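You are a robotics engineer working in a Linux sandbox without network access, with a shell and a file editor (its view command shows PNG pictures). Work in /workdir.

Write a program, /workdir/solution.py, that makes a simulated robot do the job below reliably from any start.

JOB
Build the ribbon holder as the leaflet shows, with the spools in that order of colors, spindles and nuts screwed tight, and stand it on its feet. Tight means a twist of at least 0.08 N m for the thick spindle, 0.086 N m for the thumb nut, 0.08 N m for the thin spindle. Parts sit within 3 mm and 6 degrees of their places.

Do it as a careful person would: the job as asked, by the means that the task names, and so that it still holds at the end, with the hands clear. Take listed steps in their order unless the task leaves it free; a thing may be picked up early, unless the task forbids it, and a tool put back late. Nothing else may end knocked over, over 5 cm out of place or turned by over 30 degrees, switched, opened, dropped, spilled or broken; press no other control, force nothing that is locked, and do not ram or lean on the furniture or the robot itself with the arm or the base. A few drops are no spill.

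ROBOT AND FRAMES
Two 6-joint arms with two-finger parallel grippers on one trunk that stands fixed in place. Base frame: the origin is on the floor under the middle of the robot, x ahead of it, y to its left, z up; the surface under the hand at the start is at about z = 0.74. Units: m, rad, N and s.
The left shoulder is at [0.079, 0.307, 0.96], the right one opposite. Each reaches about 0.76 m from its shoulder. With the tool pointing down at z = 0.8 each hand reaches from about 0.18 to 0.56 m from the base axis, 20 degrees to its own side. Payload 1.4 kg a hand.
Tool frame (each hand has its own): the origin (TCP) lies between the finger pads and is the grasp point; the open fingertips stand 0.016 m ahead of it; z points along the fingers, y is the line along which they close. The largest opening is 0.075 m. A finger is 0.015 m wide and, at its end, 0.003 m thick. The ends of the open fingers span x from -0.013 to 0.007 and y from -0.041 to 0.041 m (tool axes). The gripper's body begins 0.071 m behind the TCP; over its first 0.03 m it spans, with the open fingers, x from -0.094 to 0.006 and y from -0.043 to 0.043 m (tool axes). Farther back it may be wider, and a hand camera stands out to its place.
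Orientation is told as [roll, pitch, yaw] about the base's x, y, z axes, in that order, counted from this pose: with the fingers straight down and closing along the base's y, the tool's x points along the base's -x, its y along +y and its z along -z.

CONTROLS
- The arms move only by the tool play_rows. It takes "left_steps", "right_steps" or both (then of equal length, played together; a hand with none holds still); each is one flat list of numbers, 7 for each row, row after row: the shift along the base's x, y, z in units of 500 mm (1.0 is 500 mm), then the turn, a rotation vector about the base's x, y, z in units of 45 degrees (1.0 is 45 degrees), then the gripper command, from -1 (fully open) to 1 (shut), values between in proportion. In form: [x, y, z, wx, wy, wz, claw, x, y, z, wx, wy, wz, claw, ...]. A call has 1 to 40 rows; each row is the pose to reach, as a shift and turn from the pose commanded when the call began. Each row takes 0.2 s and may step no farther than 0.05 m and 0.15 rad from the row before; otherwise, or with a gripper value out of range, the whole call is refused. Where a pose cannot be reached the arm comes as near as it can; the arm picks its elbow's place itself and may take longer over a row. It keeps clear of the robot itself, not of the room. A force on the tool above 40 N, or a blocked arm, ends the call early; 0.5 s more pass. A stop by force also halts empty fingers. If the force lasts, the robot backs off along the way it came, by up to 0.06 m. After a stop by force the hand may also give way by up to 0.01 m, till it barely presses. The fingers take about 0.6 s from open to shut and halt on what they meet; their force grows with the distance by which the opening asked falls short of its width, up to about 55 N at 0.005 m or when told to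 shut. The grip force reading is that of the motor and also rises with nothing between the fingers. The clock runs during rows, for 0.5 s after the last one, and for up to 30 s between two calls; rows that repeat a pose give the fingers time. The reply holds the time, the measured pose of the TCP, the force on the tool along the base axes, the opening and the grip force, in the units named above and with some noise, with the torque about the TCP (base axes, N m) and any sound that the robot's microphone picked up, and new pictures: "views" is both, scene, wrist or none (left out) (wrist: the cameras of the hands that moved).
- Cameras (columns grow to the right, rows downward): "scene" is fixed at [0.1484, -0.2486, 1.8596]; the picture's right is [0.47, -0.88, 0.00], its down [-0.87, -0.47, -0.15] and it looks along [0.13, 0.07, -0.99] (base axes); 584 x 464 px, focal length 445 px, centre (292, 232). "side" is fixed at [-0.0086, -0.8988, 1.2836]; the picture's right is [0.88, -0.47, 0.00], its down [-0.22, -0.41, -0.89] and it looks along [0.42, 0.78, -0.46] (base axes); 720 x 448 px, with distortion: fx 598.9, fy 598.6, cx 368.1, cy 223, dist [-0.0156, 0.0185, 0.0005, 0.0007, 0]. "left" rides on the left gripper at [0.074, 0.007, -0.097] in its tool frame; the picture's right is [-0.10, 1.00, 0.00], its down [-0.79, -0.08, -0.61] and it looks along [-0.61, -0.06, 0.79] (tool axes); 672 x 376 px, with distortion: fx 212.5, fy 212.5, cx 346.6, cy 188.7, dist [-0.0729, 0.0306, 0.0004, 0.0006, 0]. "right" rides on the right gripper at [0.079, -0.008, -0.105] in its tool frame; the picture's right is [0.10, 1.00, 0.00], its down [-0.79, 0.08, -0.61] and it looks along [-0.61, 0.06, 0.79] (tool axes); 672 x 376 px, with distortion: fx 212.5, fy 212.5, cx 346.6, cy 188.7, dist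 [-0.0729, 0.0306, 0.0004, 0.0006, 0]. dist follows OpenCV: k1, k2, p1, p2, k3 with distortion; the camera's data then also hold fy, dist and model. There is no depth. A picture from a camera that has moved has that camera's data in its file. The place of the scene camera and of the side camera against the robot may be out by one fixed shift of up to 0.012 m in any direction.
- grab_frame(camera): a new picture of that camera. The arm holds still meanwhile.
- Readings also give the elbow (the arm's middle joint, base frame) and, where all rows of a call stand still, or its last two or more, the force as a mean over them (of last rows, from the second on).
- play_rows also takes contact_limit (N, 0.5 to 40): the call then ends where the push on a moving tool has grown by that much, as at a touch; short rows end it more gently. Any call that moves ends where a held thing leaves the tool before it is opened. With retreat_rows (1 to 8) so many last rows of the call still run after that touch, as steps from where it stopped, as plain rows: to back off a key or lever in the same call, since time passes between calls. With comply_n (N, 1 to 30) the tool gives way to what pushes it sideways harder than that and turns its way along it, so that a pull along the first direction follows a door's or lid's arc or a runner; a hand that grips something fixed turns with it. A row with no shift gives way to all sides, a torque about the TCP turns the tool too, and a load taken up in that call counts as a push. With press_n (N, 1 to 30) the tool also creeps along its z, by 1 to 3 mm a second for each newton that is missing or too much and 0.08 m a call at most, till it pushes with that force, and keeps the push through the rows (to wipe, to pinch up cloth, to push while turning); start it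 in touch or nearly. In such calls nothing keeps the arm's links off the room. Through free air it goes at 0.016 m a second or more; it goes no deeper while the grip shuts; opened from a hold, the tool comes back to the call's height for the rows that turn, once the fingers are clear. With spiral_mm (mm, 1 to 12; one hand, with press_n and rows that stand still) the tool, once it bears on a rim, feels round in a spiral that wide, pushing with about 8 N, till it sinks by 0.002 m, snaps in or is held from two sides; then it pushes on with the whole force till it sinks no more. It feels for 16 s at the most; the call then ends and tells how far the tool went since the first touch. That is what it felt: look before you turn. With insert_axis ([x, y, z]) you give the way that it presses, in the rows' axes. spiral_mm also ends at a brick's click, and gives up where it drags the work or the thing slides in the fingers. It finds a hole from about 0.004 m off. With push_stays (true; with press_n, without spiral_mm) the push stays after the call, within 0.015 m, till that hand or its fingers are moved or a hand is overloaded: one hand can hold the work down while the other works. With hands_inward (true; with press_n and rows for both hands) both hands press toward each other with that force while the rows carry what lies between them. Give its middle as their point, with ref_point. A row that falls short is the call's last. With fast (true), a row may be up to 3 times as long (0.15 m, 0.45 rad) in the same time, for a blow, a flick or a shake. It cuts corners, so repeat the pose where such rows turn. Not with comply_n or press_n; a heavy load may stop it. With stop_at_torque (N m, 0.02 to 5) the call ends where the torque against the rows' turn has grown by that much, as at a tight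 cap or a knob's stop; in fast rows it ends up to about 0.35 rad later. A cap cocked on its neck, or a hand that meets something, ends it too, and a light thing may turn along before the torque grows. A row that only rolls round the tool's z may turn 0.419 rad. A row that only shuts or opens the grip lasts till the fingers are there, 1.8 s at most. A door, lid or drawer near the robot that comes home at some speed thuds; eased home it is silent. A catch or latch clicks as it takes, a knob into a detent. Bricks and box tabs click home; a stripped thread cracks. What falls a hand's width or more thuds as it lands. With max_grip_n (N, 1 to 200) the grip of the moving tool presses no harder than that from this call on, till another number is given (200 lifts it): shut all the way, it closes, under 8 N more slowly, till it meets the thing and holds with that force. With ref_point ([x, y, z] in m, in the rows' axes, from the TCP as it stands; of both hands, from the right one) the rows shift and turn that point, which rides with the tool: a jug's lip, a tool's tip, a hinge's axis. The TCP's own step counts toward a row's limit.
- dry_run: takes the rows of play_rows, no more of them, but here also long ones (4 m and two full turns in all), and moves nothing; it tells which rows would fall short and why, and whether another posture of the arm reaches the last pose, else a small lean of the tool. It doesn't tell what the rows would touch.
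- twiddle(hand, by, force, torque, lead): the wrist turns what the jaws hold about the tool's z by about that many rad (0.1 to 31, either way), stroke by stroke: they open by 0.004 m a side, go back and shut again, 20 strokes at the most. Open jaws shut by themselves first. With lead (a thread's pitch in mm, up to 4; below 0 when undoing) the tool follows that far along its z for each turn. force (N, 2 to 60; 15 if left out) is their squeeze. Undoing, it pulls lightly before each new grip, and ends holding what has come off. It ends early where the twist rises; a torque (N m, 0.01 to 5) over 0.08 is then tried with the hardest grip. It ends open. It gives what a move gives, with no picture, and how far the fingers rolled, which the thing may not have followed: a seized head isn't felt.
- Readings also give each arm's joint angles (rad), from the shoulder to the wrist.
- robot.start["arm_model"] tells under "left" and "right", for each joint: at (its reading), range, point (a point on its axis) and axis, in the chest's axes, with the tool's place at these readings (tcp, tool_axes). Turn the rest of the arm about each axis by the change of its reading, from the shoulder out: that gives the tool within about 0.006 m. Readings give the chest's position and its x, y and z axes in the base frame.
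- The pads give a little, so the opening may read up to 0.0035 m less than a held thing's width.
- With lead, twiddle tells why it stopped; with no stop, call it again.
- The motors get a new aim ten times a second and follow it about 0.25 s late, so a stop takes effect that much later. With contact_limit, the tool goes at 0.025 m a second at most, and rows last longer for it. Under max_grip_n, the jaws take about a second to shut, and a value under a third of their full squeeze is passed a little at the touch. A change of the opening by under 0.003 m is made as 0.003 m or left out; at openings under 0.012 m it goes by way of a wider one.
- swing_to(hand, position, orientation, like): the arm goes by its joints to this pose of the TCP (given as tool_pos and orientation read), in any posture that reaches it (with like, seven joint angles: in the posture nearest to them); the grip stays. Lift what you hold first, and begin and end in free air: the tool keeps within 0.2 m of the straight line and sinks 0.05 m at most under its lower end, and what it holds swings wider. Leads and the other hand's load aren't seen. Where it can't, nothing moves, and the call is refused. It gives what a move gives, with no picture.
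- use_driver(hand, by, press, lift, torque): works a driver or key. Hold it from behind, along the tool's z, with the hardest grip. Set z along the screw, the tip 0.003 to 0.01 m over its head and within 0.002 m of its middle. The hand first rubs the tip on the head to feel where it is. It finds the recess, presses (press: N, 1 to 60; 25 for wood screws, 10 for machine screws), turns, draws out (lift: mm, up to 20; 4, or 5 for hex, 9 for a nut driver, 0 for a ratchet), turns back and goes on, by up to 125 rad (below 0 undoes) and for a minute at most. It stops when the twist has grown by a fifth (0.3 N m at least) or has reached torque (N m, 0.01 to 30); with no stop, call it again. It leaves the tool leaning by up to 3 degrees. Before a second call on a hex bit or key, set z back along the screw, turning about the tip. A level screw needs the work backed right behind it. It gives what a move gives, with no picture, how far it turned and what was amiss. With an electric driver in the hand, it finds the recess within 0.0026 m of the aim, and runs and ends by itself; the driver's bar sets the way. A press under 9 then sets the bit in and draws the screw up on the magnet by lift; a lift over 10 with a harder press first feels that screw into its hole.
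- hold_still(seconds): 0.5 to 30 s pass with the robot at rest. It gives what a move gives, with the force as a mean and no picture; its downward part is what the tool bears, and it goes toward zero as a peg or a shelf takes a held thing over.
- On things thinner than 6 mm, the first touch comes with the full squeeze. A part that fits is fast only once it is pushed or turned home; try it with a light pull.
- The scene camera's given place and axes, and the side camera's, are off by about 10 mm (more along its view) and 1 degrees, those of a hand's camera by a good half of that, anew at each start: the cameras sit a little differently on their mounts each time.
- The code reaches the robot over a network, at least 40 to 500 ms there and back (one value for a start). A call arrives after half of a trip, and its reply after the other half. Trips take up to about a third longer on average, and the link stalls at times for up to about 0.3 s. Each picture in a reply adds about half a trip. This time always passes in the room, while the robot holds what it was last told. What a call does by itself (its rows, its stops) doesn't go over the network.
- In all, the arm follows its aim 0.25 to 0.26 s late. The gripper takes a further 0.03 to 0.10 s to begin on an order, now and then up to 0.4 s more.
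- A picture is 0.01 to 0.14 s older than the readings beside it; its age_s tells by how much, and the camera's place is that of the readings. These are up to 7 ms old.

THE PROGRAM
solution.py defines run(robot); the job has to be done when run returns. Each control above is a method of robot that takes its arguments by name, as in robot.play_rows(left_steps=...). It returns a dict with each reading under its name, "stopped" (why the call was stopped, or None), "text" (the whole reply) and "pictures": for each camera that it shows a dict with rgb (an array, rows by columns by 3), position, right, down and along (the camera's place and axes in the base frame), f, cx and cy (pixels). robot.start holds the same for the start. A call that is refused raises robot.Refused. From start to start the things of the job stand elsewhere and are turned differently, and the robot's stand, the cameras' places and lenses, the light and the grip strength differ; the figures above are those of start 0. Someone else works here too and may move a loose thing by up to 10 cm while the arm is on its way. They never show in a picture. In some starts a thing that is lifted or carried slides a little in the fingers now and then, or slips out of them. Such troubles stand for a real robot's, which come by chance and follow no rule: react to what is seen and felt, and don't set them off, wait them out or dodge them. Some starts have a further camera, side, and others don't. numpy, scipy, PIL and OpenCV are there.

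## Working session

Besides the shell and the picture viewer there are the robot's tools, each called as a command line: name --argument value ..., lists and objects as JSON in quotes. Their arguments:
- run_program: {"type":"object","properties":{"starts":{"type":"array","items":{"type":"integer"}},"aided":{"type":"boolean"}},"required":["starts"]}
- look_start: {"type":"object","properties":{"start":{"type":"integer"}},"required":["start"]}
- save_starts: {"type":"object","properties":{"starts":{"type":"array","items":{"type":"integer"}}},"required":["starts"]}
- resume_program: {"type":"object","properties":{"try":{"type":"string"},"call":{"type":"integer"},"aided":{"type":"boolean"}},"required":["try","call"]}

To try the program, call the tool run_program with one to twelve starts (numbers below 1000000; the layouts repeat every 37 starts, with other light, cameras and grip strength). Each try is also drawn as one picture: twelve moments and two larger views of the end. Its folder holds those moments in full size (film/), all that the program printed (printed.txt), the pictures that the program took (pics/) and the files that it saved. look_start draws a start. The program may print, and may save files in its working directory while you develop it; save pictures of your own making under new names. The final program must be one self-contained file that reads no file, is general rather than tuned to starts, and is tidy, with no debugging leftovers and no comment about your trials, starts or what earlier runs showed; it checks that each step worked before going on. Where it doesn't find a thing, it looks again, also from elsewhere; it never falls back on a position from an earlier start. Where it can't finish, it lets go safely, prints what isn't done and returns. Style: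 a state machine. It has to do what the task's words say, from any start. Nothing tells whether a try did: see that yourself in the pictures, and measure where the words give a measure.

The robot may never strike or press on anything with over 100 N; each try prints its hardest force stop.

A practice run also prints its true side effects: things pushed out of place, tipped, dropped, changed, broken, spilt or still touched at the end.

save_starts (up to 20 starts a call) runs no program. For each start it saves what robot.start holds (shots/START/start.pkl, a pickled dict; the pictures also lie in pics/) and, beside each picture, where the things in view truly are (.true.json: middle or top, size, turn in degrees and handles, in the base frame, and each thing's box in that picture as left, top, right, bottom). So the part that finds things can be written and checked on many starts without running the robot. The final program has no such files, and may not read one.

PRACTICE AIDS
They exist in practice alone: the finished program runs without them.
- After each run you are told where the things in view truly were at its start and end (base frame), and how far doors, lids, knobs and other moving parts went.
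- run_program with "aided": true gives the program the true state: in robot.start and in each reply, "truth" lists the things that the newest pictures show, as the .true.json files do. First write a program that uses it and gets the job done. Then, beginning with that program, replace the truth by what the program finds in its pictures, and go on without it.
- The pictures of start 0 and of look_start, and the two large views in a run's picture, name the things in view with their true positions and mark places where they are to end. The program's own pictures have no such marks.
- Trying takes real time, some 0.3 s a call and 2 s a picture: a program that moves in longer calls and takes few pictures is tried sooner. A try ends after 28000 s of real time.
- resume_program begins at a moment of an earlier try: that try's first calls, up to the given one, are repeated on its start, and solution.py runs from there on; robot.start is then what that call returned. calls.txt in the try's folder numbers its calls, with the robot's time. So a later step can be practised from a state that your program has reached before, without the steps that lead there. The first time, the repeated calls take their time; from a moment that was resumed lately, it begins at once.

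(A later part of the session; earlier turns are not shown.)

View /tmp/z044.png

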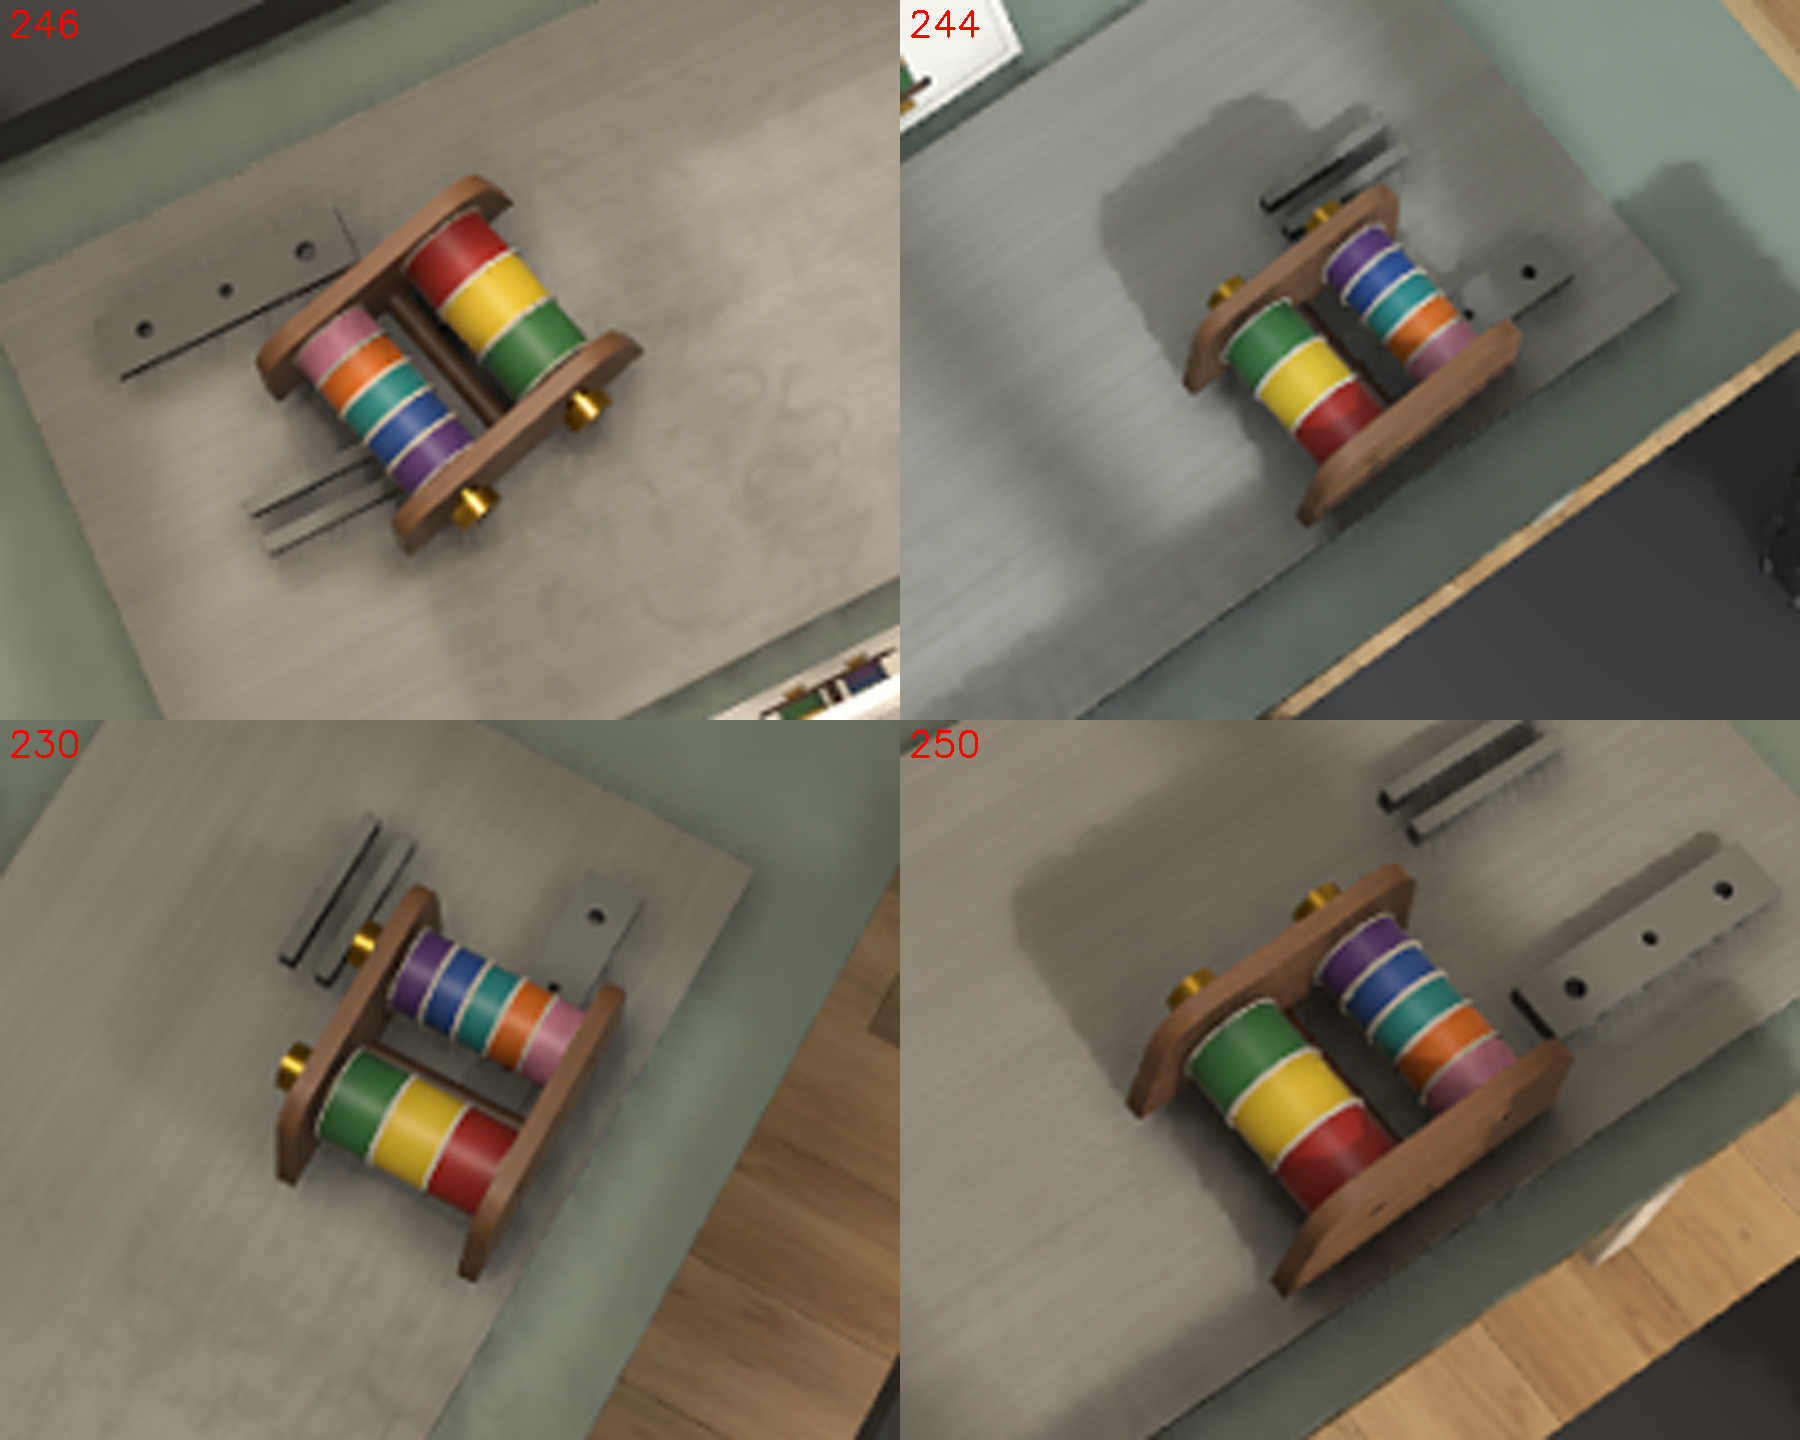

